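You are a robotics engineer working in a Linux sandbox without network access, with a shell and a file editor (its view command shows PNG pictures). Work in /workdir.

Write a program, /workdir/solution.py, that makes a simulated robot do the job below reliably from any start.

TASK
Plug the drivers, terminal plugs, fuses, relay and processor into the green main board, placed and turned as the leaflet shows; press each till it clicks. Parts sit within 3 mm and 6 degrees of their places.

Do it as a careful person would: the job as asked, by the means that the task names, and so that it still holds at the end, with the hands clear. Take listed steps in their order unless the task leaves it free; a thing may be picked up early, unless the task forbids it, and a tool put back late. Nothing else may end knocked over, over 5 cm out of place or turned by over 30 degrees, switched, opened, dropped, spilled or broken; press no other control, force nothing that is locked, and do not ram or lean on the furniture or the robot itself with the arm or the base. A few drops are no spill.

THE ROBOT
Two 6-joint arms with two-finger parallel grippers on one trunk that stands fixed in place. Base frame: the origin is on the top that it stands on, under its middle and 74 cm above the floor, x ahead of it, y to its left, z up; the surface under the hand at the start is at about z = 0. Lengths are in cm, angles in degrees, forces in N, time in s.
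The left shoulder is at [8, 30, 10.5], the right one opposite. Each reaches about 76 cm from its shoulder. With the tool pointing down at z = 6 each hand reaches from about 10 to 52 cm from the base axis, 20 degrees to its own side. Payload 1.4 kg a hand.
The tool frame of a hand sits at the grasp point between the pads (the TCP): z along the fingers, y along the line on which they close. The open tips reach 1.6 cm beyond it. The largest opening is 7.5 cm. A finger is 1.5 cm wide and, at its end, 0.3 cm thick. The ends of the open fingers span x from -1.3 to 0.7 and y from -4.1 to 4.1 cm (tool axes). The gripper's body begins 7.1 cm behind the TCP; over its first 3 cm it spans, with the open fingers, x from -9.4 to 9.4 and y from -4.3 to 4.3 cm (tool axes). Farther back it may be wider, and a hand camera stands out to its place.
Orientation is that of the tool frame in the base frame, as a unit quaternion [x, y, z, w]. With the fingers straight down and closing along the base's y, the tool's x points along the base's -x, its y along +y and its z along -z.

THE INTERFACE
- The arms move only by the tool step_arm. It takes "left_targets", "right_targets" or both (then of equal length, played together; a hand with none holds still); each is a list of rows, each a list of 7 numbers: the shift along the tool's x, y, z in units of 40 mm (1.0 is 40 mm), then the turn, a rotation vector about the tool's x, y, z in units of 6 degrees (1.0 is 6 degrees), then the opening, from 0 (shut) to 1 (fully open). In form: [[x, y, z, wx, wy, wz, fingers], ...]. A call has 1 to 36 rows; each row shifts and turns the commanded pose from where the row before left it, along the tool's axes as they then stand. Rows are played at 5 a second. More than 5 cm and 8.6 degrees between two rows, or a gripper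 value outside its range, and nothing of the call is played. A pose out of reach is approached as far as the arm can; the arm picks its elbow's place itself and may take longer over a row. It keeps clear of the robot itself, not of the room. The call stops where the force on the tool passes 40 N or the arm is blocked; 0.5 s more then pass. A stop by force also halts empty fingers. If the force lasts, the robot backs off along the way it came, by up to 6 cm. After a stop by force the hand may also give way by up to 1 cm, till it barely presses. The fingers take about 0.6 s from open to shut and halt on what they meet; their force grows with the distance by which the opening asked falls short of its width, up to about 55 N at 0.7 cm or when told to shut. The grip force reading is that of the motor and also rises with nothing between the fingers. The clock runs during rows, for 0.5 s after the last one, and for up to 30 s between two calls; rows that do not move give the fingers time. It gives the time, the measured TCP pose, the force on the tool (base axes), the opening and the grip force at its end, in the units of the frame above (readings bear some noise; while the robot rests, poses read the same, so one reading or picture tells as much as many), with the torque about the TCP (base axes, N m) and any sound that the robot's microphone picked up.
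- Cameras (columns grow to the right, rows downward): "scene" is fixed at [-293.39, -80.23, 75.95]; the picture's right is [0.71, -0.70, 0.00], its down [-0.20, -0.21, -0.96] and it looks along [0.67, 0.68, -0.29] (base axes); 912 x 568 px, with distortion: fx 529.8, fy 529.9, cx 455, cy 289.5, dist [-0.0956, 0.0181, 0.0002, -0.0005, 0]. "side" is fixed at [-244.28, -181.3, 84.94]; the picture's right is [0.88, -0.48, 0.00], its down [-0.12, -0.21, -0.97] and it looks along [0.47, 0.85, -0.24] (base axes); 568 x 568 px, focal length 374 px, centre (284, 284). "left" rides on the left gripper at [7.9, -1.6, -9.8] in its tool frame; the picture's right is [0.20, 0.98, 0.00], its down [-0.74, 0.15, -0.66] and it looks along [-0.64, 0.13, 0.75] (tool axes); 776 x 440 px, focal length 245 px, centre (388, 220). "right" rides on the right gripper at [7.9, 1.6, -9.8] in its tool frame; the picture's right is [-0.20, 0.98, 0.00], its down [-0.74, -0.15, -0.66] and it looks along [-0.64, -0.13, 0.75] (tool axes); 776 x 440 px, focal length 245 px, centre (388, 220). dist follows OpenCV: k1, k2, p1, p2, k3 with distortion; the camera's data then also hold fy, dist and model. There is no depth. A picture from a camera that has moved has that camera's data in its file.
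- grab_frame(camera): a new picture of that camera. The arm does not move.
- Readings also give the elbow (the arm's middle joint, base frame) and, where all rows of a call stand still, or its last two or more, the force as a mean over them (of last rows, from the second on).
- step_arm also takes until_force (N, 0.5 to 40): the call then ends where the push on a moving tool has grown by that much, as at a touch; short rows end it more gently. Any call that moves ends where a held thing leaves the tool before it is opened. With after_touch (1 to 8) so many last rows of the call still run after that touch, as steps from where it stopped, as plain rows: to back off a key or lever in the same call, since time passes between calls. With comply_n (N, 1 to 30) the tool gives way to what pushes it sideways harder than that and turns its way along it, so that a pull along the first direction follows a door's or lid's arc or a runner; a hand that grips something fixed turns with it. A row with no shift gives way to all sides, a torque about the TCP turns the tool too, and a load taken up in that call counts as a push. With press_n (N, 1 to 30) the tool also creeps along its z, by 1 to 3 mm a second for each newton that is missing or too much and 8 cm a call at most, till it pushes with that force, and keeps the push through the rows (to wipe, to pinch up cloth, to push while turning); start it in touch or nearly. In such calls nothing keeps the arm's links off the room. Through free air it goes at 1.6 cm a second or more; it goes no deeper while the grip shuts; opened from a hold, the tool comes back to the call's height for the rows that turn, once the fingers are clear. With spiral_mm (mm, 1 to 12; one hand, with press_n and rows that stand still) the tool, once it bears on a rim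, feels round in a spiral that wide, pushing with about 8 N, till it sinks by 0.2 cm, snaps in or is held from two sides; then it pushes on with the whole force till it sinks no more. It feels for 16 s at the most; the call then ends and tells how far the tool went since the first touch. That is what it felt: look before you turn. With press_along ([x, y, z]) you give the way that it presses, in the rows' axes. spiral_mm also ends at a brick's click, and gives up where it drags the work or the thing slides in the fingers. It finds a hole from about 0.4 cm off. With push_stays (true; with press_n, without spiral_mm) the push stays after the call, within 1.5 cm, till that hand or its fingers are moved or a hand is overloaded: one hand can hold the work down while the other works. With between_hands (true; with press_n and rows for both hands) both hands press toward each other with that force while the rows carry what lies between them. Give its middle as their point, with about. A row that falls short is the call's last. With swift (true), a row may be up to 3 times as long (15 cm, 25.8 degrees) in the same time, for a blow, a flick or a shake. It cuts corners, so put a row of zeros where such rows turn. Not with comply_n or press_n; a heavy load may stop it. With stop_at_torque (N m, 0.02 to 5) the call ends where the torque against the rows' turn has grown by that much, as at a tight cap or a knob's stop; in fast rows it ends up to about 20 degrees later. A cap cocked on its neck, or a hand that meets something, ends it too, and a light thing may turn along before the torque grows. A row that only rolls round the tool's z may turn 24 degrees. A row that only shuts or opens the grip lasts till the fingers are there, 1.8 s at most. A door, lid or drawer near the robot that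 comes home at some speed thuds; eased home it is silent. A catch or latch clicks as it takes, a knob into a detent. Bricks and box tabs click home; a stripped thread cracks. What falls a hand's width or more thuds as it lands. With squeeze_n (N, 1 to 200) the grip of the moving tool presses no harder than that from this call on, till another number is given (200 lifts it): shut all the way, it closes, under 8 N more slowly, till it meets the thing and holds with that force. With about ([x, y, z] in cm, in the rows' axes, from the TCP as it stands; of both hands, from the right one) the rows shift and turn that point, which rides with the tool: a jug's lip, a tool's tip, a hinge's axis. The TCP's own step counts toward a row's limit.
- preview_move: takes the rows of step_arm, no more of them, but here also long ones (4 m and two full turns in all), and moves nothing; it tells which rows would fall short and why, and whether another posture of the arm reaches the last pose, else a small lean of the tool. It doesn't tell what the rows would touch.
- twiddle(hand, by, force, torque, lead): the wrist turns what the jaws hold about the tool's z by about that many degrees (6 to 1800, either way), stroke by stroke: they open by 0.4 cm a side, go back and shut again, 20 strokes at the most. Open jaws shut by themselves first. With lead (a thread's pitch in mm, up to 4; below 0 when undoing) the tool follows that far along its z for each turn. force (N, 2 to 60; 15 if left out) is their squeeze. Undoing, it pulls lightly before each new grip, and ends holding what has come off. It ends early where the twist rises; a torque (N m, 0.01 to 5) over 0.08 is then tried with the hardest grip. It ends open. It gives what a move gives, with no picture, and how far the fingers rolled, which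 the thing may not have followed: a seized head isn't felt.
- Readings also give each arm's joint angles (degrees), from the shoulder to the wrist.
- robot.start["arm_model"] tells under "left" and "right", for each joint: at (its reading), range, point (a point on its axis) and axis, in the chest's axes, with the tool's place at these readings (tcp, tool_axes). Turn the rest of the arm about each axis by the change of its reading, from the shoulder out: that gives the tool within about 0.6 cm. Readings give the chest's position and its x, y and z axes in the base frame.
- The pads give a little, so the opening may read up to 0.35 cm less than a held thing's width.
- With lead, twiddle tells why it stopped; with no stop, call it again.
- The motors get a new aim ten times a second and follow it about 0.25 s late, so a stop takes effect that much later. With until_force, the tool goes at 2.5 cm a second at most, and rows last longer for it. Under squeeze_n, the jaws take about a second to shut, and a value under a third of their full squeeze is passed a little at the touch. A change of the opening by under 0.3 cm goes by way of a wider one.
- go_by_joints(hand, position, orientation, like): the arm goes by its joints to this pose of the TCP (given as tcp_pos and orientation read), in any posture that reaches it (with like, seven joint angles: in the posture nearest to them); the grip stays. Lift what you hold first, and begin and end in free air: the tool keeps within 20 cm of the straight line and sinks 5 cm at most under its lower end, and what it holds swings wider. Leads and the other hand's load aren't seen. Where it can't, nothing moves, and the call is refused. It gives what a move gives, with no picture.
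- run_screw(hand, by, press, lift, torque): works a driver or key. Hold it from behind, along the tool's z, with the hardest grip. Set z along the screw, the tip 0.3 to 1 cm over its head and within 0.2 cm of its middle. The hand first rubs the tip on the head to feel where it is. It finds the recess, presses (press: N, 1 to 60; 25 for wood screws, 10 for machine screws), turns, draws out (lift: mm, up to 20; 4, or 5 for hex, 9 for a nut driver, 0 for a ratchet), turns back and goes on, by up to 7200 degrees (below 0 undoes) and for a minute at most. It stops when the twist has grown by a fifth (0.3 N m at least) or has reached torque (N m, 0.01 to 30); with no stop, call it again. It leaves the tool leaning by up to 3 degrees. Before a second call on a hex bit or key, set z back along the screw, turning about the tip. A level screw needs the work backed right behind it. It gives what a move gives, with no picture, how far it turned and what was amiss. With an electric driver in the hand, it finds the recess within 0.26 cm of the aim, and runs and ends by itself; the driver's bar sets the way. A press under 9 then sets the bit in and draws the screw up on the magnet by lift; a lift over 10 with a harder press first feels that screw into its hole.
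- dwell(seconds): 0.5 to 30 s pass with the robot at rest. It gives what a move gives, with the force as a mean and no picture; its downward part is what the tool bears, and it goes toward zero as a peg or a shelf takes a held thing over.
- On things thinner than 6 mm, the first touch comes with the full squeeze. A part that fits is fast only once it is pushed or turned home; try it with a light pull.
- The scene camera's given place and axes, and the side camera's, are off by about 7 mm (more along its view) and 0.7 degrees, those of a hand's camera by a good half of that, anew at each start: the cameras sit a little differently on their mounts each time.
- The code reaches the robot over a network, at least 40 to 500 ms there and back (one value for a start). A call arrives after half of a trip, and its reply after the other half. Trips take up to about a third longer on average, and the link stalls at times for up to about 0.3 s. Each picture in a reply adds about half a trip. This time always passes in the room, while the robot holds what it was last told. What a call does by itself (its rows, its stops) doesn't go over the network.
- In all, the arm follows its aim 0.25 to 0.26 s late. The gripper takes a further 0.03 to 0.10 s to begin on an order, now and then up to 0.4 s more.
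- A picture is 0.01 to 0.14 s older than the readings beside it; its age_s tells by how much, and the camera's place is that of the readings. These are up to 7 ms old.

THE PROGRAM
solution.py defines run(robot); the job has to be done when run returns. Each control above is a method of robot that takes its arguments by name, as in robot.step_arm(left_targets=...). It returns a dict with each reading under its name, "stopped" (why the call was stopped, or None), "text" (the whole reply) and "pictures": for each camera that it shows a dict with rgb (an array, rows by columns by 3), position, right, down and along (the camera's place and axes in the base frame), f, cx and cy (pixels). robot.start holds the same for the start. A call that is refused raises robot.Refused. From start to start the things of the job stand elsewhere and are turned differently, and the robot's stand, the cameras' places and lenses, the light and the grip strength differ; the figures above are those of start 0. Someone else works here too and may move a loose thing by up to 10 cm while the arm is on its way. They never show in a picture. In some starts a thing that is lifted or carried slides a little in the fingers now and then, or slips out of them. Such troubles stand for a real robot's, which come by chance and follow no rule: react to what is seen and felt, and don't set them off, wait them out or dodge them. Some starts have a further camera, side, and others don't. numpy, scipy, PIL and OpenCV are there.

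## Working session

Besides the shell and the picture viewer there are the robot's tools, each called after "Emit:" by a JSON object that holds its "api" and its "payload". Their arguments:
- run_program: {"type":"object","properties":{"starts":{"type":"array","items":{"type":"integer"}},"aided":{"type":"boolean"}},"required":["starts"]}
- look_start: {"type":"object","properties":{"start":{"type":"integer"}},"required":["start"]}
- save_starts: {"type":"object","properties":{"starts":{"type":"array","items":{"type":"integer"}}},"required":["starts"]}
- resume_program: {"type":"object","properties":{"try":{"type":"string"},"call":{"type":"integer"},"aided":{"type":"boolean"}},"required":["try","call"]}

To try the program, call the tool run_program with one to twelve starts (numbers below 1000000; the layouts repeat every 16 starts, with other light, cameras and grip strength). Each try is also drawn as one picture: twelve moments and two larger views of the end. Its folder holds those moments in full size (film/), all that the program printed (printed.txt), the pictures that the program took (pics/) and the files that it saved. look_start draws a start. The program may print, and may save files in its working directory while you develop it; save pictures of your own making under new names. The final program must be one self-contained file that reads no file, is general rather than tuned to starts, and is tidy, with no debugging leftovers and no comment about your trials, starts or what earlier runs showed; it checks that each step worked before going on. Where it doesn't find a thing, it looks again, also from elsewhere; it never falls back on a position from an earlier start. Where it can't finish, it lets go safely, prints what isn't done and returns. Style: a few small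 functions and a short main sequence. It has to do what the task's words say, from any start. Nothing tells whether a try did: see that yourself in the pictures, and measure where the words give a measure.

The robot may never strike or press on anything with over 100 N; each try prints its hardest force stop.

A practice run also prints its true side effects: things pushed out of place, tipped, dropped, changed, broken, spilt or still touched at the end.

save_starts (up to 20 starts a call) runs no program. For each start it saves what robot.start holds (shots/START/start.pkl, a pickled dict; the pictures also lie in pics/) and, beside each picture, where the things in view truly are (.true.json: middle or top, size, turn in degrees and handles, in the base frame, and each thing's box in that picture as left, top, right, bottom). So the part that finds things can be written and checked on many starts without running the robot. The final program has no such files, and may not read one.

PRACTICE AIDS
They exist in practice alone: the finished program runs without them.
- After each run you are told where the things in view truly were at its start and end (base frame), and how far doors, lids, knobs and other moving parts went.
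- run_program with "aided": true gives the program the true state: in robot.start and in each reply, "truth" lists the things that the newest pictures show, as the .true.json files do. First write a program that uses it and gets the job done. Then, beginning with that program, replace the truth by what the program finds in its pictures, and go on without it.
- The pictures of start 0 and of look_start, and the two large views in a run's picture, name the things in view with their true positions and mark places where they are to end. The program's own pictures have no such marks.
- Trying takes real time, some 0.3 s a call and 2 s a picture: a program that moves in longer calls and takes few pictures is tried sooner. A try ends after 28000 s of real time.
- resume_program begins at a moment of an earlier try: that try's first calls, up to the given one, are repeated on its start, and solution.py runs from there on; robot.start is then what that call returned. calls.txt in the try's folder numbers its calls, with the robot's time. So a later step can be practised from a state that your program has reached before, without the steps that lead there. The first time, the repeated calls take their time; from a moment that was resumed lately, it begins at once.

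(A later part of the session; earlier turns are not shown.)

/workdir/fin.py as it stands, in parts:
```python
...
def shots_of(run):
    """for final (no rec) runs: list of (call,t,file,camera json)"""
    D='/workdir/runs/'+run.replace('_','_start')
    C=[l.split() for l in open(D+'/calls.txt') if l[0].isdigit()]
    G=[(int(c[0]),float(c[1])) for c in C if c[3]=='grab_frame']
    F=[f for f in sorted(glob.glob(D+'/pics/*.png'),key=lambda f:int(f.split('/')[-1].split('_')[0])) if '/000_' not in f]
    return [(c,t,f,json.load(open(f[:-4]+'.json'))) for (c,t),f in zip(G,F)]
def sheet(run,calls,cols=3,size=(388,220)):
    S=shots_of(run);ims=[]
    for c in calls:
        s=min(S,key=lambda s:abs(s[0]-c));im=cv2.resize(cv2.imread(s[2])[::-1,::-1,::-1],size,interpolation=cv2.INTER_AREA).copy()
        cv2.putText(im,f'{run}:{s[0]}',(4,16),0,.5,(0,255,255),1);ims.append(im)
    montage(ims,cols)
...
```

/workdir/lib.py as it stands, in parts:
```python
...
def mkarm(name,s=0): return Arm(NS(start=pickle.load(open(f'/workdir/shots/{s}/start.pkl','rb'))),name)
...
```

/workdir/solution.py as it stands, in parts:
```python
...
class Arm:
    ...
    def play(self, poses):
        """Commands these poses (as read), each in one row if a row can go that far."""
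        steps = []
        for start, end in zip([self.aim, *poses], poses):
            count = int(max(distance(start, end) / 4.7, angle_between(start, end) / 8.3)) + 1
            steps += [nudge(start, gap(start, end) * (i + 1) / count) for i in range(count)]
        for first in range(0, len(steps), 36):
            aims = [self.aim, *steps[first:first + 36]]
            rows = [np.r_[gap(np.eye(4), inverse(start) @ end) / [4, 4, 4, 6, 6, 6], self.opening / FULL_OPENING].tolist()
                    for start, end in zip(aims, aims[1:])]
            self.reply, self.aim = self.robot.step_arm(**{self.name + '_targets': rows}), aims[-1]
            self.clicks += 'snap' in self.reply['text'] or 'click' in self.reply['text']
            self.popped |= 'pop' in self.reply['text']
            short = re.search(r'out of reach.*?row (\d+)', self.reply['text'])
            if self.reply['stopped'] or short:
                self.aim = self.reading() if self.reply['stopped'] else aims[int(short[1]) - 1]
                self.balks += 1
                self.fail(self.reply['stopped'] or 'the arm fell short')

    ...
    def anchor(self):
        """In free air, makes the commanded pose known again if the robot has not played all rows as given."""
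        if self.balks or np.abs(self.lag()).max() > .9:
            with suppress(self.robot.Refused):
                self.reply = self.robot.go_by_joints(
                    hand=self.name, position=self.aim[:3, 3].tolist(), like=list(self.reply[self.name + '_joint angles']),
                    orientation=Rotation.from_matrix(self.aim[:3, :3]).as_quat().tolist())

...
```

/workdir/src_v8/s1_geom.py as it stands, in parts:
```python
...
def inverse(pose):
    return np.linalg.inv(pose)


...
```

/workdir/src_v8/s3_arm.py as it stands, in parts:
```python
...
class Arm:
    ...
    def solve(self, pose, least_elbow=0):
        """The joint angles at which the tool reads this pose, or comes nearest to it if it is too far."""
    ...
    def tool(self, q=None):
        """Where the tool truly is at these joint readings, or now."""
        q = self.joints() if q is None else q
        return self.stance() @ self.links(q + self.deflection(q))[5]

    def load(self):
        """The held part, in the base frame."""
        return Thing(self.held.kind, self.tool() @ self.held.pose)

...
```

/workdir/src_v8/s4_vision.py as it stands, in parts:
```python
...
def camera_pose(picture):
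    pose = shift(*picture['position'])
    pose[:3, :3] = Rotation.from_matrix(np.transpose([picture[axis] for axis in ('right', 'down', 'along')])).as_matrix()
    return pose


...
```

Emit:
{"api": "run_program", "payload": {"starts": [72,75,78,79,84,89,92,118,90,87]}}

```text
start 72: the program ran to its end; ended at 5228 s after 1919 calls; force stops 1, the hardest at 40 N; side effects: none; picture: runs/049_start72/film.png
truly, at the start (base frame, cm): green main board middle [31.0, 23.7, 1.4], turned -138.0 degrees; motor driver middle [55.6, 18.3, 1.2], turned -111.0 degrees; motor driver middle [46.1, 49.5, 2.2], turned 58.0 degrees; motor driver middle [62.2, 45.6, 1.2], turned -180.0 degrees; motor driver middle [50.3, 15.8, 1.2], turned -97.0 degrees; motor driver middle [18.1, 30.1, 1.2], turned 110.0 degrees; motor driver middle [59.0, 32.5, 2.2], turned -89.0 degrees; terminal plug middle [28.9, -3.7, 1.3], turned -42.0 degrees; terminal plug middle [16.3, 11.7, 2.3], turned -175.0 degrees; terminal plug middle [16.1, -5.4, 2.3], turned -70.0 degrees; terminal plug middle [4.9, 11.5, 1.3], turned 63.0 degrees; terminal plug middle [44.0, 7.9, 1.3], turned 72.0 degrees; terminal plug middle [30.8, -7.7, 1.3], turned 90.0 degrees; plug-in fuse middle [47.1, 55.5, 0.4], turned 63.0 degrees; plug-in fuse middle [40.4, 47.0, 0.4], turned -128.0 degrees; power relay middle [9.1, -6.6, 1.6], turned 169.0 degrees
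truly, at the end (base frame, cm): green main board middle [31.0, 23.6, 1.4], turned -138.0 degrees; motor driver middle [29.6, 21.9, 3.2], turned -138.0 degrees; motor driver middle [39.4, 30.7, 3.2], turned 42.0 degrees; motor driver middle [26.3, 19.0, 3.2], turned -138.0 degrees; motor driver middle [36.1, 27.8, 3.2], turned -138.0 degrees; motor driver middle [23.1, 16.0, 3.2], turned 42.0 degrees; motor driver middle [32.9, 24.8, 3.2], turned -138.0 degrees; terminal plug middle [33.2, 17.9, 3.2], turned -138.0 degrees; terminal plug middle [39.7, 23.7, 3.2], turned -138.0 degrees; terminal plug middle [43.0, 26.6, 3.2], turned -138.0 degrees; terminal plug middle [36.5, 20.8, 3.2], turned -139.0 degrees; terminal plug middle [26.6, 12.0, 3.2], turned -138.0 degrees; terminal plug middle [29.9, 14.9, 3.2], turned -138.0 degrees; plug-in fuse middle [35.8, 34.4, 3.4], turned 42.0 degrees; plug-in fuse middle [31.8, 30.8, 3.4], turned 42.0 degrees; power relay middle [27.2, 26.7, 3.6], turned -138.0 degrees
Not done: the processor for socket 16; the part is no longer where it was
15 of 16 parts are plugged in.

start 75: the program ran to its end; ended at 4015 s after 1667 calls; force stops 0; side effects: controller terminal2 on the floor; picture: runs/049_start75/film.png
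truly, at the start (base frame, cm): green main board middle [25.5, -39.1, 1.4], turned 64.0 degrees; motor driver middle [30.7, -4.2, 1.2], turned -165.0 degrees; terminal plug middle [51.8, -22.7, 1.3], turned -12.0 degrees; terminal plug middle [62.5, -47.5, 2.3], turned 62.0 degrees; terminal plug middle [58.7, -60.3, 0.7], turned 38.0 degrees; terminal plug middle [47.7, -58.9, 2.3], turned 170.0 degrees; terminal plug middle [47.9, -17.7, 1.3], turned 17.0 degrees; terminal plug middle [45.0, -23.9, 1.3], turned 8.0 degrees; plug-in fuse middle [36.3, -2.9, 0.4], turned -25.0 degrees; power relay middle [60.3, -32.2, 1.4], turned 151.0 degrees; processor module middle [65.1, -54.5, 1.0], turned 41.0 degrees; drive unit parts board middle [53.3, -48.1, 1.0], turned -39.0 degrees; drive unit parts board middle [17.5, -11.5, 1.0], turned -45.0 degrees; drive unit leaflet middle [58.9, -8.5, 13.3], turned -44.0 degrees
truly, at the end (base frame, cm): green main board middle [25.5, -39.1, 1.4], turned 64.0 degrees; motor driver middle [26.1, -36.9, 3.2], turned 63.0 degrees; motor driver middle [22.2, -44.8, 3.2], turned -116.0 degrees; motor driver middle [24.2, -40.9, 3.2], turned 64.0 degrees; motor driver middle [20.3, -48.8, 3.2], turned 63.0 degrees; motor driver middle [28.1, -33.0, 3.3], turned 64.0 degrees; terminal plug middle [19.4, -38.5, 3.2], turned 63.0 degrees; terminal plug middle [23.3, -30.6, 3.2], turned 63.0 degrees; terminal plug middle [17.4, -42.4, 3.2], turned 63.0 degrees; terminal plug middle [21.3, -34.5, 3.2], turned 63.0 degrees; terminal plug middle [15.4, -46.4, 3.2], turned 63.0 degrees; plug-in fuse middle [25.0, -50.9, 3.4], turned 63.0 degrees; plug-in fuse middle [27.4, -46.1, 3.4], turned 63.0 degrees; power relay middle [30.2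, -40.5, 3.6], turned 64.0 degrees; processor module middle [33.7, -33.4, 3.0], turned 63.0 degrees; drive unit parts board middle [53.3, -48.1, 1.0], turned -39.0 degrees
truly, parts that move: brown mailer left outer wall turns from 90 (shut) to 0 (open) degrees: -0 at the start, -0 to -0 on the way, -0 at the end; brown mailer left inner wall turns from 90 (shut) to 0 (open) degrees: 0 at the start, 0 to 0 on the way, 0 at the end; brown mailer left lid wing turns from 90 (shut) to 0 (open) degrees: 0 at the start, 0 to 0 on the way, 0 at the end
Not done: the plug for socket 6; no plug is in sight
15 of 16 parts are plugged in.

start 78: the program ran to its end; ended at 1826 s after 720 calls; force stops 0; side effects: none; picture: runs/049_start78/film.png
truly, at the start (base frame, cm): green main board middle [36.8, -27.5, 1.4], turned 145.0 degrees; motor driver middle [11.2, -20.1, 2.2], turned 43.0 degrees; motor driver middle [1.2, -12.9, 1.2], turned 61.0 degrees; motor driver middle [18.7, 4.4, 1.2], turned -5.0 degrees; motor driver middle [24.5, -3.9, 2.2], turned -13.0 degrees; motor driver middle [11.3, -2.2, 1.1], turned 152.0 degrees; motor driver middle [19.3, -36.7, 1.2], turned 87.0 degrees; terminal plug middle [59.8, -56.4, 1.3], turned -71.0 degrees; terminal plug middle [62.6, -33.2, 1.3], turned -44.0 degrees; plug-in fuse middle [35.5, -3.1, 0.4], turned 39.0 degrees; power relay middle [59.8, -36.6, 2.6], turned 37.0 degrees; processor module middle [32.1, -49.6, 1.0], turned -95.0 degrees; drive unit parts board middle [53.5, -47.6, 1.0], turned -45.0 degrees; drive unit parts board middle [17.5, -11.5, 1.0], turned -45.0 degrees; drive unit leaflet middle [58.8, -7.0, 13.3], turned -45.0 degrees
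truly, at the end (base frame, cm): green main board middle [36.9, -27.5, 1.4], turned 145.0 degrees; motor driver middle [42.0, -31.7, 3.2], turned -35.0 degrees; motor driver middle [31.3, -24.0, 3.2], turned -35.0 degrees; motor driver middle [45.6, -34.2, 3.2], turned 145.0 degrees; motor driver middle [27.7, -21.5, 3.2], turned 145.0 degrees; terminal plug middle [24.6, -25.9, 3.2], turned 145.0 degrees; terminal plug middle [39.0, -36.1, 3.2], turned 146.0 degrees; plug-in fuse middle [48.5, -29.8, 3.4], turned 145.0 degrees; plug-in fuse middle [44.1, -26.7, 3.4], turned -35.0 degrees; power relay middle [39.0, -23.1, 3.6], turned 144.0 degrees; processor module middle [32.5, -18.5, 3.0], turned 145.0 degrees; drive unit leaflet middle [58.8, -7.0, 13.3], turned -45.0 degrees; drive unit parts board middle [18.1, -10.4, 1.0], turned -47.0 degrees; drive unit parts board middle [53.5, -47.6, 1.0], turned -45.0 degrees
16 of 16 parts are plugged in.

start 79: the program ran to its end; ended at 1559 s after 613 calls; force stops 0; side effects: none; picture: runs/049_start79/film.png
truly, at the start (base frame, cm): green main board middle [31.3, 30.6, 1.4], turned 121.0 degrees; motor driver middle [51.3, 17.8, 1.2], turned 58.0 degrees; motor driver middle [46.5, 42.0, 2.2], turned 19.0 degrees; motor driver middle [59.0, 13.4, 1.2], turned 34.0 degrees; motor driver middle [62.3, 35.9, 2.1], turned 10.0 degrees; motor driver middle [57.7, 54.3, 1.2], turned 136.0 degrees; terminal plug middle [48.6, 12.4, 1.3], turned -18.0 degrees; terminal plug middle [29.7, -1.2, 2.3], turned -156.0 degrees; terminal plug middle [42.4, 3.9, 1.3], turned -155.0 degrees; plug-in fuse middle [52.6, 12.3, 0.4], turned -163.0 degrees; plug-in fuse middle [73.5, 31.7, 0.4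], turned 25.0 degrees; power relay middle [34.8, -11.5, 1.4], turned 58.0 degrees; drive unit parts board middle [58.4, 39.4, 1.0], turned -137.0 degrees; drive unit parts board middle [25.0, 3.2, 1.0], turned -135.0 degrees; drive unit leaflet middle [63.7, -1.6, 13.3], turned -136.0 degrees
truly, at the end (base frame, cm): green main board middle [31.3, 30.6, 1.4], turned 121.0 degrees; motor driver middle [25.3, 39.9, 3.2], turned 121.0 degrees; processor module middle [30.9, 40.7, 3.0], turned 121.0 degrees; drive unit parts board middle [58.4, 39.4, 1.0], turned -137.0 degrees; drive unit parts board middle [25.0, 3.2, 1.0], turned -135.0 degrees
truly, parts that move: brown mailer left inner wall turns from 90 (shut) to 0 (open) degrees: 0 at the start, 0 to 0 on the way, 0 at the end; brown mailer back wall turns from 90 (shut) to 0 (open) degrees: -0 at the start, -0 to -0 on the way, -0 at the end; brown mailer front wall turns from 90 (shut) to 0 (open) degrees: 0 at the start, 0 to 0 on the way, 0 at the end; brown mailer left outer wall turns from 90 (shut) to 0 (open) degrees: -0 at the start, -0 to -0 on the way, -0 at the end; brown mailer left lid wing turns from 90 (shut) to 0 (open) degrees: 0 at the start, 0 to 0 on the way, 0 at the end; brown mailer lid turns from 90 (shut) to 0 (open) degrees: -0 at the start, -0 to -0 on the way, -0 at the end; brown mailer tuck flap turns from 90 (shut) to 0 (open) degrees: -0 at the start, -0 to -0 on the way, -0 at the end
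16 of 16 parts are plugged in.

start 84: the program ran to its end; ended at 1384 s after 630 calls; force stops 0; side effects: none; picture: runs/049_start84/film.png
truly, at the start (base frame, cm): green main board middle [33.0, -32.0, 1.4], turned -45.0 degrees; motor driver middle [45.1, -22.2, 1.2], turned -143.0 degrees; motor driver middle [31.7, -13.9, 1.2], turned 48.0 degrees; motor driver middle [16.7, -0.2, 1.7], turned -163.0 degrees; motor driver middle [20.8, -37.9, 1.2], turned -17.0 degrees; motor driver middle [24.4, 3.0, 1.2], turned -167.0 degrees; motor driver middle [11.6, -7.8, 2.2], turned 85.0 degrees; terminal plug middle [47.6, -62.8, 0.7], turned -75.0 degrees; terminal plug middle [59.0, -36.2, 2.3], turned 46.0 degrees; terminal plug middle [48.2, -54.0, 2.3], turned 129.0 degrees; terminal plug middle [38.2, -52.8, 1.3], turned 30.0 degrees; terminal plug middle [47.2, -50.1, 2.3], turned -131.0 degrees; terminal plug middle [59.5, -55.6, 0.7], turned -127.0 degrees; plug-in fuse middle [38.8, -18.0, 0.4], turned 77.0 degrees; plug-in fuse middle [16.8, -11.4, 1.4], turned -120.0 degrees; power relay middle [67.3, -36.9, 1.4], turned 143.0 degrees
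truly, at the end (base frame, cm): green main board middle [33.0, -32.0, 1.4], turned -45.0 degrees; motor driver middle [28.7, -27.1, 3.2], turned -45.0 degrees; motor driver middle [25.5, -24.0, 3.2], turned -45.0 degrees; motor driver middle [41.1, -39.5, 3.2], turned 135.0 degrees; motor driver middle [34.9, -33.3, 3.2], turned 135.0 degrees; motor driver middle [38.0, -36.4, 3.2], turned 136.0 degrees; motor driver middle [31.8, -30.2, 3.2], turned -46.0 degrees; terminal plug middle [41.8, -32.6, 3.2], turned -44.0 degrees; terminal plug middle [38.7, -29.5, 3.3], turned -45.0 degrees; terminal plug middle [44.9, -35.7, 3.2], turned -45.0 degrees; plug-in fuse middle [22.0, -27.8, 3.4], turned 135.0 degrees; plug-in fuse middle [25.8, -31.6, 3.4], turned 135.0 degrees; power relay middle [30.2, -36.0, 3.6], turned -45.0 degrees; processor module middle [35.9, -41.7, 3.0], turned -45.0 degrees; drive unit parts board middle [53.5, -47.6, 1.0], turned -45.0 degrees; drive unit parts board middle [17.8, -11.1, 1.0], turned -46.0 degrees
16 of 16 parts are plugged in.

start 89: the program ran to its end; ended at 1694 s after 661 calls; force stops 0; side effects: none; picture: runs/049_start89/film.png
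truly, at the start (base frame, cm): green main board middle [25.7, -31.0, 1.4], turned -90.0 degrees; motor driver middle [15.1, -1.1, 1.5], turned -96.0 degrees; motor driver middle [42.5, -9.6, 1.8], turned 117.0 degrees; motor driver middle [45.5, -0.9, 1.2], turned 167.0 degrees; terminal plug middle [37.8, -41.8, 1.3], turned -1.0 degrees; terminal plug middle [47.2, -63.9, 1.3], turned 72.0 degrees; terminal plug middle [30.4, -47.5, 0.7], turned -170.0 degrees; terminal plug middle [44.6, -36.3, 1.3], turned -45.0 degrees; plug-in fuse middle [41.6, -27.7, 0.4], turned 144.0 degrees; power relay middle [13.9, -59.0, 1.6], turned 82.0 degrees; processor module middle [24.1, -68.1, 1.0], turned -70.0 degrees; drive unit parts board middle [29.2, -56.5, 1.0], turned -90.0 degrees; drive unit parts board middle [29.2, -5.5, 1.0], turned -90.0 degrees; stock carton middle [33.2, -64.0, -30.5], turned 0.0 degrees
truly, at the end (base frame, cm): green main board middle [25.7, -31.0, 1.4], turned -90.0 degrees; motor driver middle [26.1, -24.4, 3.2], turned -90.0 degrees; motor driver middle [26.1, -28.8, 3.2], turned 90.0 degrees; motor driver middle [26.1, -33.2, 3.2], turned -90.0 degrees; motor driver middle [26.1, -42.0, 3.2], turned 90.0 degrees; motor driver middle [26.1, -37.6, 3.2], turned 90.0 degrees; terminal plug middle [31.5, -24.4, 3.2], turned -90.0 degrees; terminal plug middle [31.5, -28.8, 3.2], turned -90.0 degrees; terminal plug middle [31.5, -37.6, 3.2], turned -90.0 degrees; terminal plug middle [31.5, -42.0, 3.2], turned -91.0 degrees; terminal plug middle [31.5, -20.0, 3.2], turned -90.0 degrees; terminal plug middle [31.5, -33.2, 3.2], turned -90.0 degrees; power relay middle [20.9, -31.8, 3.6], turned -90.0 degrees; processor module middle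 [20.9, -39.8, 3.0], turned -90.0 degrees; drive unit parts board middle [29.2, -56.5, 1.0], turned -90.0 degrees; drive unit parts board middle [29.2, -5.5, 1.0], turned -90.0 degrees
truly, parts that move: brown mailer back wall turns from 90 (shut) to 0 (open) degrees: -0 at the start, -0 to -0 on the way, -0 at the end; brown mailer left front ear turns from 90 (shut) to 0 (open) degrees: -0 at the start, -0 to -0 on the way, -0 at the end; brown mailer left outer wall turns from 90 (shut) to 0 (open) degrees: -0 at the start, -0 to -0 on the way, -0 at the end; brown mailer left inner wall turns from 90 (shut) to 0 (open) degrees: 0 at the start, 0 to 0 on the way, 0 at the end; brown mailer front wall turns from 90 (shut) to 0 (open) degrees: 0 at the start, 0 to 0 on the way, 0 at the end; brown mailer left lid wing turns from 90 (shut) to 0 (open) degrees: 0 at the start, 0 to 0 on the way, 0 at the end; brown mailer tuck flap turns from 90 (shut) to 0 (open) degrees: -0 at the start, -0 to -0 on the way, -0 at the end; brown mailer lid turns from 90 (shut) to 0 (open) degrees: -0 at the start, -0 to -0 on the way, -0 at the end
16 of 16 parts are plugged in.

start 92: the program ran to its end; ended at 1910 s after 817 calls; force stops 0; side effects: none; picture: runs/049_start92/film.png
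truly, at the start (base frame, cm): green main board middle [32.1, -36.4, 1.4], turned 52.0 degrees; motor driver middle [1.1, -18.3, 1.2], turned -12.0 degrees; motor driver middle [13.8, -32.5, 1.2], turned -63.0 degrees; motor driver middle [14.5, 1.8, 1.2], turned 75.0 degrees; motor driver middle [17.3, -25.9, 1.2], turned -74.0 degrees; motor driver middle [45.3, -14.8, 1.2], turned 123.0 degrees; motor driver middle [7.4, -6.6, 1.2], turned -99.0 degrees; terminal plug middle [59.5, -27.3, 1.3], turned -32.0 degrees; terminal plug middle [39.9, -58.0, 1.3], turned -32.0 degrees; terminal plug middle [53.2, -22.5, 1.3], turned 134.0 degrees; terminal plug middle [50.1, -19.0, 1.3], turned -5.0 degrees; terminal plug middle [69.8, -50.3, 1.3], turned -134.0 degrees; plug-in fuse middle [22.6, 0.4, 1.4], turned 145.0 degrees; plug-in fuse middle [22.2, -8.6, 1.4], turned 83.0 degrees; power relay middle [64.2, -53.9, 1.6], turned -93.0 degrees; processor module middle [43.8, -62.7, 1.0], turned 47.0 degrees
truly, at the end (base frame, cm): green main board middle [32.1, -36.4, 1.4], turned 53.0 degrees; motor driver middle [25.1, -44.9, 3.2], turned -127.0 degrees; motor driver middle [33.2, -34.4, 3.2], turned -127.0 degrees; motor driver middle [30.5, -37.9, 3.2], turned 53.0 degrees; motor driver middle [27.8, -41.4, 3.2], turned -128.0 degrees; motor driver middle [35.8, -30.9, 3.2], turned 53.0 degrees; motor driver middle [38.5, -27.4, 3.2], turned 52.0 degrees; terminal plug middle [26.2, -34.6, 3.2], turned 53.0 degrees; terminal plug middle [20.8, -41.6, 3.2], turned 51.0 degrees; terminal plug middle [31.6, -27.6, 3.2], turned 53.0 degrees; terminal plug middle [28.9, -31.1, 3.3], turned 53.0 degrees; terminal plug middle [34.2, -24.1, 3.2], turned 53.0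 degrees; plug-in fuse middle [29.4, -47.9, 3.4], turned 52.0 degrees; plug-in fuse middle [32.6, -43.6, 3.4], turned 52.0 degrees; power relay middle [36.4, -38.6, 3.6], turned 53.0 degrees; processor module middle [41.3, -32.3, 3.0], turned 53.0 degrees
16 of 16 parts are plugged in.

start 118: the program ran to its end; ended at 1828 s after 688 calls; force stops 0; side effects: none; picture: runs/049_start118/film.png
truly, at the start (base frame, cm): green main board middle [25.7, -31.0, 1.4], turned -90.0 degrees; motor driver middle [42.8, -30.7, 1.2], turned 78.0 degrees; motor driver middle [19.7, -7.3, 2.1], turned 160.0 degrees; motor driver middle [36.0, -3.5, 2.1], turned -138.0 degrees; motor driver middle [37.4, -14.6, 1.3], turned -1.0 degrees; motor driver middle [44.5, -6.6, 1.2], turned 143.0 degrees; terminal plug middle [44.8, -63.3, 1.3], turned -62.0 degrees; terminal plug middle [39.6, -63.1, 2.3], turned -33.0 degrees; terminal plug middle [38.3, -44.9, 1.3], turned -118.0 degrees; terminal plug middle [46.0, -51.4, 0.7], turned 92.0 degrees; terminal plug middle [11.3, -43.6, 1.3], turned 135.0 degrees; terminal plug middle [38.5, -33.4, 1.3], turned -68.0 degrees; plug-in fuse middle [43.6, -18.6, 0.4], turned -143.0 degrees; power relay middle [23.2, -47.5, 2.0], turned 78.0 degrees; processor module middle [23.1, -67.5, 1.0], turned -82.0 degrees; drive unit parts board middle [29.2, -56.5, 1.0], turned -90.0 degrees
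truly, at the end (base frame, cm): green main board middle [25.7, -31.0, 1.4], turned -90.0 degrees; motor driver middle [26.1, -24.4, 3.2], turned -90.0 degrees; motor driver middle [26.1, -42.0, 3.2], turned 90.0 degrees; motor driver middle [26.1, -33.2, 3.2], turned 89.0 degrees; motor driver middle [26.1, -28.8, 3.2], turned -90.0 degrees; motor driver middle [26.1, -37.6, 3.2], turned 90.0 degrees; terminal plug middle [31.5, -42.0, 3.2], turned -90.0 degrees; power relay middle [20.9, -31.8, 3.6], turned -90.0 degrees; processor module middle [20.9, -39.8, 3.0], turned -90.0 degrees; drive unit parts board middle [29.2, -56.5, 1.0], turned -90.0 degrees; drive unit parts board middle [29.2, -5.5, 1.0], turned -90.0 degrees; drive unit leaflet middle [60.4, -32.6, 13.3], turned -89.0 degrees
16 of 16 parts are plugged in.

start 90: the program ran to its end; ended at 1642 s after 700 calls; force stops 0; side effects: none; picture: runs/049_start90/film.png
truly, at the start (base frame, cm): green main board middle [32.6, 28.3, 1.4], turned -52.0 degrees; motor driver middle [48.9, 15.3, 1.2], turned 156.0 degrees; motor driver middle [71.9, 27.8, 1.2], turned 118.0 degrees; motor driver middle [54.7, 56.0, 1.2], turned 90.0 degrees; motor driver middle [53.1, 40.2, 2.2], turned -75.0 degrees; motor driver middle [50.6, 30.3, 1.1], turned -19.0 degrees; motor driver middle [49.1, 52.6, 1.2], turned 118.0 degrees; terminal plug middle [15.9, 9.7, 2.3], turned -32.0 degrees; terminal plug middle [30.1, 9.1, 1.3], turned -146.0 degrees; terminal plug middle [55.1, 13.4, 1.3], turned 128.0 degrees; terminal plug middle [11.7, -3.1, 1.3], turned -70.0 degrees; terminal plug middle [41.4, -1.6, 1.3], turned 1.0 degrees; terminal plug middle [47.2, 9.0, 1.3], turned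 108.0 degrees; plug-in fuse middle [75.5, 30.2, 0.4], turned 16.0 degrees; plug-in fuse middle [63.4, 30.9, 1.4], turned 89.0 degrees; power relay middle [26.3, -4.1, 2.6], turned -1.0 degrees
truly, at the end (base frame, cm): green main board middle [32.7, 28.3, 1.4], turned -52.0 degrees; motor driver middle [28.9, 33.7, 3.2], turned -52.0 degrees; motor driver middle [34.3, 26.8, 3.3], turned 127.0 degrees; motor driver middle [37.0, 23.3, 3.2], turned 128.0 degrees; motor driver middle [26.1, 37.2, 3.2], turned -52.0 degrees; motor driver middle [39.8, 19.9, 3.2], turned -52.0 degrees; motor driver middle [31.6, 30.2, 3.2], turned 128.0 degrees; terminal plug middle [33.1, 37.0, 3.2], turned -52.0 degrees; terminal plug middle [30.4, 40.5, 3.2], turned -52.0 degrees; terminal plug middle [41.3, 26.7, 3.2], turned -52.0 degrees; terminal plug middle [35.9, 33.6, 3.2], turned -52.0 degrees; terminal plug middle [38.6, 30.2, 3.2], turned -52.0 degrees; terminal plug middle [44.0, 23.3, 3.2], turned -52.0 degrees; plug-in fuse middle [22.2, 33.8, 3.4], turned -51.0 degrees; plug-in fuse middle [25.5, 29.5, 3.4], turned 128.0 degrees; power relay middle [29.4, 24.7, 3.6], turned -51.0 degrees
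16 of 16 parts are plugged in.

start 87: the program ran to its end; ended at 1429 s after 635 calls; force stops 0; side effects: none; picture: runs/049_start87/film.png
truly, at the start (base frame, cm): green main board middle [29.2, 30.2, 1.4], turned 137.0 degrees; motor driver middle [72.3, 28.4, 1.2], turned 3.0 degrees; motor driver middle [51.7, 48.6, 2.2], turned -168.0 degrees; motor driver middle [66.3, 32.3, 2.2], turned -149.0 degrees; motor driver middle [55.2, 19.2, 1.2], turned -169.0 degrees; motor driver middle [44.1, 40.4, 1.2], turned 73.0 degrees; motor driver middle [49.9, 33.5, 1.2], turned -127.0 degrees; terminal plug middle [41.7, 1.0, 1.3], turned 29.0 degrees; terminal plug middle [14.3, 3.5, 2.3], turned -16.0 degrees; terminal plug middle [35.0, -2.8, 2.3], turned -166.0 degrees; terminal plug middle [30.1, -1.5, 2.3], turned -47.0 degrees; terminal plug middle [42.5, -3.3, 1.3], turned -147.0 degrees; terminal plug middle [13.2, -2.1, 1.3], turned 91.0 degrees; plug-in fuse middle [66.1, 25.8, 0.9], turned 171.0 degrees; plug-in fuse middle [71.2, 48.6, 0.4], turned 148.0 degrees; power relay middle [11.7, 14.2, 1.6], turned 110.0 degrees
truly, at the end (base frame, cm): green main board middle [29.2, 30.2, 1.4], turned 137.0 degrees; motor driver middle [27.3, 31.4, 3.2], turned -43.0 degrees; motor driver middle [33.7, 25.4, 3.2], turned 137.0 degrees; motor driver middle [20.8, 37.3, 3.2], turned 137.0 degrees; motor driver middle [37.0, 22.4, 3.2], turned 138.0 degrees; motor driver middle [30.5, 28.4, 3.2], turned 137.0 degrees; motor driver middle [24.0, 34.3, 3.2], turned -43.0 degrees; terminal plug middle [20.4, 30.3, 3.2], turned 137.0 degrees; terminal plug middle [23.6, 27.4, 3.2], turned 137.0 degrees; terminal plug middle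 [26.8, 24.4, 3.2], turned 137.0 degrees; terminal plug middle [33.3, 18.4, 3.2], turned 137.0 degrees; terminal plug middle [17.1, 33.3, 3.2], turned 138.0 degrees; terminal plug middle [30.1, 21.4, 3.2], turned 137.0 degrees; plug-in fuse middle [40.4, 26.4, 3.4], turned 137.0 degrees; plug-in fuse middle [36.4, 30.1, 3.4], turned 138.0 degrees; power relay middle [31.8, 34.2, 3.6], turned 137.0 degrees
16 of 16 parts are plugged in.
```

```bash
cd /workdir && export OMP_NUM_THREADS=1; cp -r src src_v9; cp solution.py solution_049.py
cat top.py; python3 - <<'E'
from fin import *
for r in ('049_72','049_75'):
    D='/workdir/runs/'+r.replace('_','_start')
    C=[l.split() for l in open(D+'/calls.txt') if l[0].isdigit()]
    s=''.join({'grab_frame':'p','step_arm':'s','go_by_joints':'j'}[c[3]] for c in C)
    print(r)
    for i in range(0,1000,100): print(i,C[i][1],s[i:i+100])
sheet('049_75',list(range(40,400,15)),cols=4,size=(340,193))
E
nproc; free -m
```

```text
from fin import *
import io,contextlib
BOARDS={0:(39.7,21.1,133),1:(38.1,23.1,-138),2:(41,21.5,-136),3:(26.7,34,134),4:(33,-32,-45),5:(31.6,23.5,-135),6:(25.7,-31,-90),7:(29.2,30.2,137),8:(31,23.7,-138),9:(25.7,-31,-90),10:(32.7,28.3,-52),11:(25.5,-39.1,64),12:(32.1,-36.4,52),13:(22.4,-40.6,60),14:(36.8,-27.5,145),15:(31.3,30.6,121)}
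def strip(run,n=88):
    """each socket as the last review shows it, seen in the board's axes"""
    board=BOARDS[int(run.split('_')[1])%16]
    with contextlib.redirect_stdout(io.StringIO()): b=bench_of(run,'left' if board[1]>0 else 'right',board)
    for s in SOCKETS: b.mark(s,True)
    shots=[Shot(b.arm,dict(j,rgb=cv2.imread(f)[...,::-1].copy()),b.white) for c,t,f,j in shots_of(run)[-18:]];ims=[];G=[]
    for sock in SOCKETS:
        part=Thing(sock[0],b.seats(sock)[0]);v=sharpest(shots,part.corners[0],2);v=[s for s in v if sample(s.open,s.pixels(part.corners[0])).all()] or v
        seen=b.in_socket(v,sock);G.append((distance(seen.pose,part.pose),angle_between(seen.pose,part.pose),seen.share))
        r=3 if sock[0]=='processor' else 2.2
        g=np.stack(np.meshgrid(np.linspace(-r,r,n),np.linspace(r,-r,n),[part.size[2]]),-1)[:,:,0];px=np.float32(v[0].pixels(carry(part.pose,g)));ims.append(cv2.remap(v[0].rgb,px[...,0],px[...,1],cv2.INTER_CUBIC))
    G=np.array(G);print(run,'worst mm',round(10*G[:,0].max(),1),'deg',G[:,1].max().round(1),'socket',G[:,1].argmax()+1,'least share',G[:,2].min().round(2),flush=True)
    im=np.hstack(ims);cv2.putText(im,run,(2,84),0,.45,(255,255,0),1);return im
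if __name__=='__main__':
    from multiprocessing import Pool
    runs=sorted(os.path.basename(d).replace('start','') for d in glob.glob(f'runs/{sys.argv[1]}_start*'))
    montage(Pool(2).map(strip,runs,1),1)
049_72
0 1.8 ssjspspspspspspspspspspspspspsjpspspspspspspsssspspspsssssssspspspspsssspspspsssssssspspspspsssspsps
100 276.8 pssssssssspspspspsssspspspspspspspssssssjspspspspspspsssssspspspsjpspspspspspspspsjpspspspspspspspsp
200 638.5 sssspspsspsssssssspspspspsssspspspssssssssspspspsjpspspspspspspsjpspspspspspspspspspspspspspspspspsp
300 910.1 spspspspspspspspspspspsjpspspspspspspspspspspsjpspspspspspspspspspspspspsjpsjpspspspspsssspspspsssss
400 1222.9 ssspspspspsssssspspspsssssssspspsjpspspspsssspspsspsssssssspspspspsssspspspsssssssspspspsjpsssspspsp
500 1449.1 sssssssspsjpspspsssssspspspsssssssspspspspspsssspspspssssssssspspspspspspspspsjpspspspsjpspspspsjpss
600 1692.0 sspspssssspspspsssspspspsssssssspspspspspsssspspspsssssssspspspspspspspspspspspsjpspspspspspspspspsp
700 1903.9 spspsjpspspspspspspspspspspsjpspspspsjpspspspspspspspspspspspspspsjpspspspspspspspspspspspsjpspspsps
800 2175.7 pspspspspspspspspspspspspspspspspsjpspspspspspspspspspspspspspspspspspsjpspspspspspspspsjpspspspspsp
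900 2536.7 spspspspspsjpspsjpspsjpspspspspspspspspspspspspspspspspspspspspspspspspspsjpspspspspspspspsspspspsps
049_75
0 1.9 ssjspspspsjpspspspsspspspspspspspspspspspspspsssspspspsssssssspspspsjpsssspspspsssssssspspspspssssss
100 267.4 pspspsssssssspspspspssssspspspsssssssspspspspsssssspspssssspspspsssspspsspsssssssspspspspsssssspspss
200 489.9 ssspspspsssspspsssssjpspspspspspspspspspspsjpsjpspspspspspspspspspspspspspsjpspsjpspspsjpspspspspsps
300 779.8 pspspspspspspspspspspspspspspspspspspspspspspspspsjpspspspspspspspspspspspspspspspsjpspspspspspspsps
400 1098.1 pspspspspspsjpsjpspspspspsjpspspsjpspspspspspsjpspspsssspspspssssssssspspspspspssssspsjpssssspspspss
500 1387.1 sspspspssssssspspsssssssspspssssspspspspspspsssspspssspsssssssspspsjpspsssspspssssspspspsssspspspsss
600 1606.5 sssssspspspspsssssspspsspsssssssspspspspssssspsjpssssspspspssssspspspsssssssspspspspsssspspssssspsps
700 1865.2 psssspspsspsssssssspspspspsssspspssssspspspssssspspsspssssssssspspspsjpspsssssspspsssssspspsjpssssss
800 2087.1 pspspsssssssssjpsjpspsjpsssssspspssssspspspsssspspsspssssssssjspspspsjpssssspsjpssssspspspsssspspsps
900 2295.4 sssssssspspspspspspspspspspspspspspspspspspspspspspspspspspsjpsjpspspspspspspspspspspspspspspsjpspsp
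1
               total        used        free      shared  buff/cache   available
Mem:            3984         415        3266          13         565        3569
Swap:              0           0           0
```

View /workdir/pics/a.png

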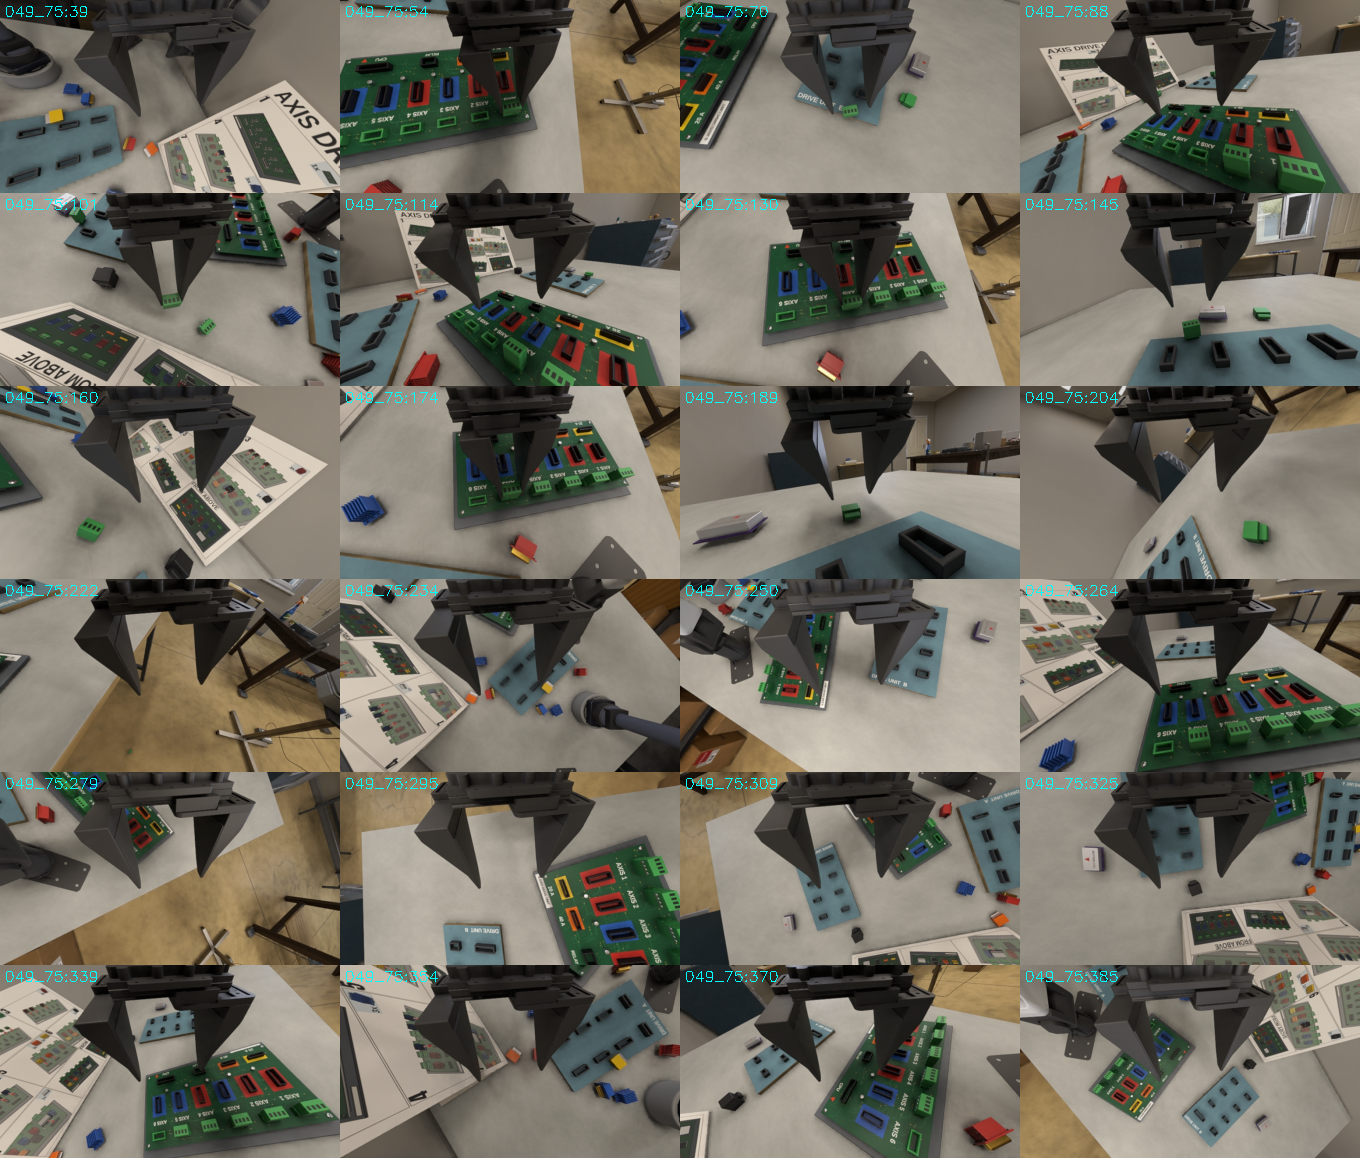

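```bash
cd /workdir && export OMP_NUM_THREADS=1; python3 - <<'E'
from fin import *
S=shots_of('049_75');arm=mkarm('right',11)
cs=[]
for c,t,f,j in S:
    if 186<c<228:
        cs.append(c);q=arm.solve(camera_pose(j)@inverse(arm.given_mount));T=arm.tool(q);print(c,t,T[:3,3],'z',T[:3,2],'x',T[:3,0],q)
sheet('049_75',cs[:12],cols=3,size=(460,260));os.rename('pics/a.png','pics/b.png')
S=shots_of('049_72');arm=mkarm('left',8)
cs=[]
for c,t,f,j in S:
    if 655<c<730:
        cs.append(c);q=arm.solve(camera_pose(j)@inverse(arm.given_mount));T=arm.tool(q);print(c,t,T[:3,3])
sheet('049_72',cs[:24],cols=4,size=(340,193))
E
sed -n 186,224p runs/049_start75/calls.txt | tr '\n' ';'; python3 - <<'E'
import json,glob
for f in glob.glob('/workdir/shots/8/pics/*.true.json'):
    for t in json.load(open(f)) if isinstance(json.load(open(f)),list) else json.load(open(f)).get('things',[]):
        if 'processor' in str(t): print(f,t)
E
```

```text
187 459.1 [ 57.62 -59.82  14.05] z [ 0.94  0.01 -0.35] x [ 0.05 -0.99  0.1 ] [ -35.38   28.96  100.93  -15.     56.96 -111.16]
189 468.4 [ 58.34 -60.11   4.92] z [ 0.39 -0.52 -0.76] x [-0.49  0.59 -0.64] [-26.54  57.27  43.26  42.2  107.3   18.32]
196 479.4 [ 58.63 -60.02   7.85] z [ 0.4  -0.53 -0.75] x [-0.48  0.58 -0.66] [-26.24  58.19  35.3   48.29 107.7   18.75]
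198 485.4 [ 35.25 -59.64   5.95] z [ 0.61 -0.05 -0.79] x [-0.8  -0.01 -0.61] [-51.44  15.73 105.49  30.92  64.48 -44.58]
204 495.3 [ 37.37 -60.63  10.  ] z [ 0.77  0.06 -0.64] x [-0.4   0.83 -0.4 ] [-59.81  24.08  92.62  35.7   46.4    5.33]
206 499.6 [ 39.45 -66.06  11.9 ] z [ 0.04 -0.75 -0.66] x [ 0.84  0.38 -0.38] [-40.66  16.47 100.    25.13 123.79  93.92]
208 509.9 [ 35.13 -58.15   6.36] z [-0.02 -0.8  -0.59] x [ 0.02  0.59 -0.8 ] [-30.51  11.64 116.84  18.23 135.38  47.19]
213 516.9 [ 35.07 -57.72   7.15] z [-0.03 -0.8  -0.6 ] x [ 0.01  0.6  -0.8 ] [-29.98  10.96 115.22  21.9  135.5   47.62]
215 524.9 [ 10.09 -67.79   6.88] z [-0.63 -0.21 -0.75] x [-0.73 -0.17  0.66] [-61.99  31.38  93.97  63.61 131.9  -73.02]
222 535.2 [ 10.34 -71.27   9.14] z [-0.25 -0.26 -0.93] x [-0.91  0.39  0.13] [-71.88  27.49  81.64  60.26 109.36 -51.61]
224 540.6 [  7.59 -73.27   8.33] z [-0.27 -0.22 -0.94] x [ 0.94  0.15 -0.31] [-86.82  25.51  81.66  59.73 107.56  80.41]
226 547.4 [ 10.4  -68.86  10.75] z [-0.29 -0.06 -0.96] x [ 0.89  0.36 -0.29] [-81.91  27.92  71.83  78.75 108.25  76.42]
659 1804.8 [33.97 34.33  9.03]
661 1808.4 [35.79 27.73 14.25]
663 1812.0 [34.35 11.14 16.38]
665 1815.8 [35.   50.11 24.56]
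667 1819.0 [49.41 20.77 21.33]
669 1824.1 [10.37 50.21 11.23]
671 1827.3 [32.18 54.83 22.56]
673 1833.2 [33.28 -0.19 19.38]
675 1835.8 [12.24 -8.27 20.06]
677 1841.1 [53.23 45.73 25.62]
679 1844.3 [50.37 14.89 16.85]
682 1847.7 [39.85  0.09 26.47]
684 1862.3 [ 5.01 82.93 10.16]
686 1868.9 [12.73 76.55 10.98]
688 1877.5 [29.12 22.81 14.48]
690 1881.3 [28.64 45.27 22.44]
692 1884.9 [28.15  8.99 15.41]
694 1888.1 [34.64 39.46 24.79]
696 1893.8 [19.56  7.18 15.51]
698 1897.2 [49.17 23.7  24.58]
700 1899.6 [47.16 39.48 20.08]
702 1904.0 [22.17 -9.25 20.05]
704 1909.7 [11.04 58.73 25.82]
707 1915.9 [52.35  6.52 21.71]
709 1919.3 [51.39 41.58 16.91]
711 1934.0 [26.95 87.84 11.66]
713 1939.2 [28.72 88.65 15.49]
715 1947.3 [29.7  26.45 14.6 ]
717 1951.2 [35.59 46.65 16.04]
719 1954.6 [30.42 10.17 14.38]
721 1957.1 [15.95  5.34 14.54]
723 1961.1 [25.84 41.01 23.22]
725 1964.7 [55.71 15.24 22.07]
727 1971.5 [22.82  0.64 16.6 ]
186 459.0 s step_arm;187 459.1 s grab_frame;188 468.2 s step_arm;189 468.4 s grab_frame;190 470.6 s step_arm;191 472.6 s step_arm;192 474.7 s step_arm;193 476.8 s step_arm;194 477.8 s step_arm;195 479.3 s step_arm;196 479.4 s grab_frame;197 485.3 s step_arm;198 485.4 s grab_frame;199 486.8 s step_arm;200 488.9 s step_arm;201 489.9 s step_arm;202 491.2 s step_arm;203 495.1 s step_arm;204 495.3 s grab_frame;205 499.4 s step_arm;206 499.6 s grab_frame;207 509.8 s step_arm;208 509.9 s grab_frame;209 512.1 s step_arm;210 514.2 s step_arm;211 515.2 s step_arm;212 516.7 s step_arm;213 516.9 s grab_frame;214 524.8 s step_arm;215 524.9 s grab_frame;216 526.3 s step_arm;217 528.3 s step_arm;218 529.4 s step_arm;219 530.6 s step_arm;220 534.2 s step_arm;221 535.0 s go_by_joints;222 535.2 s grab_frame;223 540.5 s step_arm;224 540.6 s grab_frame;/workdir/shots/8/pics/000_side.true.json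 {'name': 'processor module', 'centre': [38.3, 1.6, 1.0], 'size': [5.2, 3.4, 2.0], 'yaw': -102.0, 'tilt': 0, 'foot_top_z': [0.0, 2.1]}
/workdir/shots/8/pics/000_scene.true.json {'name': 'processor module', 'centre': [38.3, 1.6, 1.0], 'size': [5.2, 3.4, 2.0], 'yaw': -102.0, 'tilt': 0, 'foot_top_z': [0.0, 2.1]}
/workdir/shots/8/pics/000_right.true.json {'name': 'processor module', 'centre': [38.3, 1.6, 1.0], 'size': [5.2, 3.4, 2.0], 'yaw': -102.0, 'tilt': 0, 'foot_top_z': [0.0, 2.1], 'box': [604, 124, 682, 159]}
/workdir/shots/8/pics/000_left.true.json {'name': 'processor module', 'centre': [38.3, 1.6, 1.0], 'size': [5.2, 3.4, 2.0], 'yaw': -102.0, 'tilt': 0, 'foot_top_z': [0.0, 2.1]}
```

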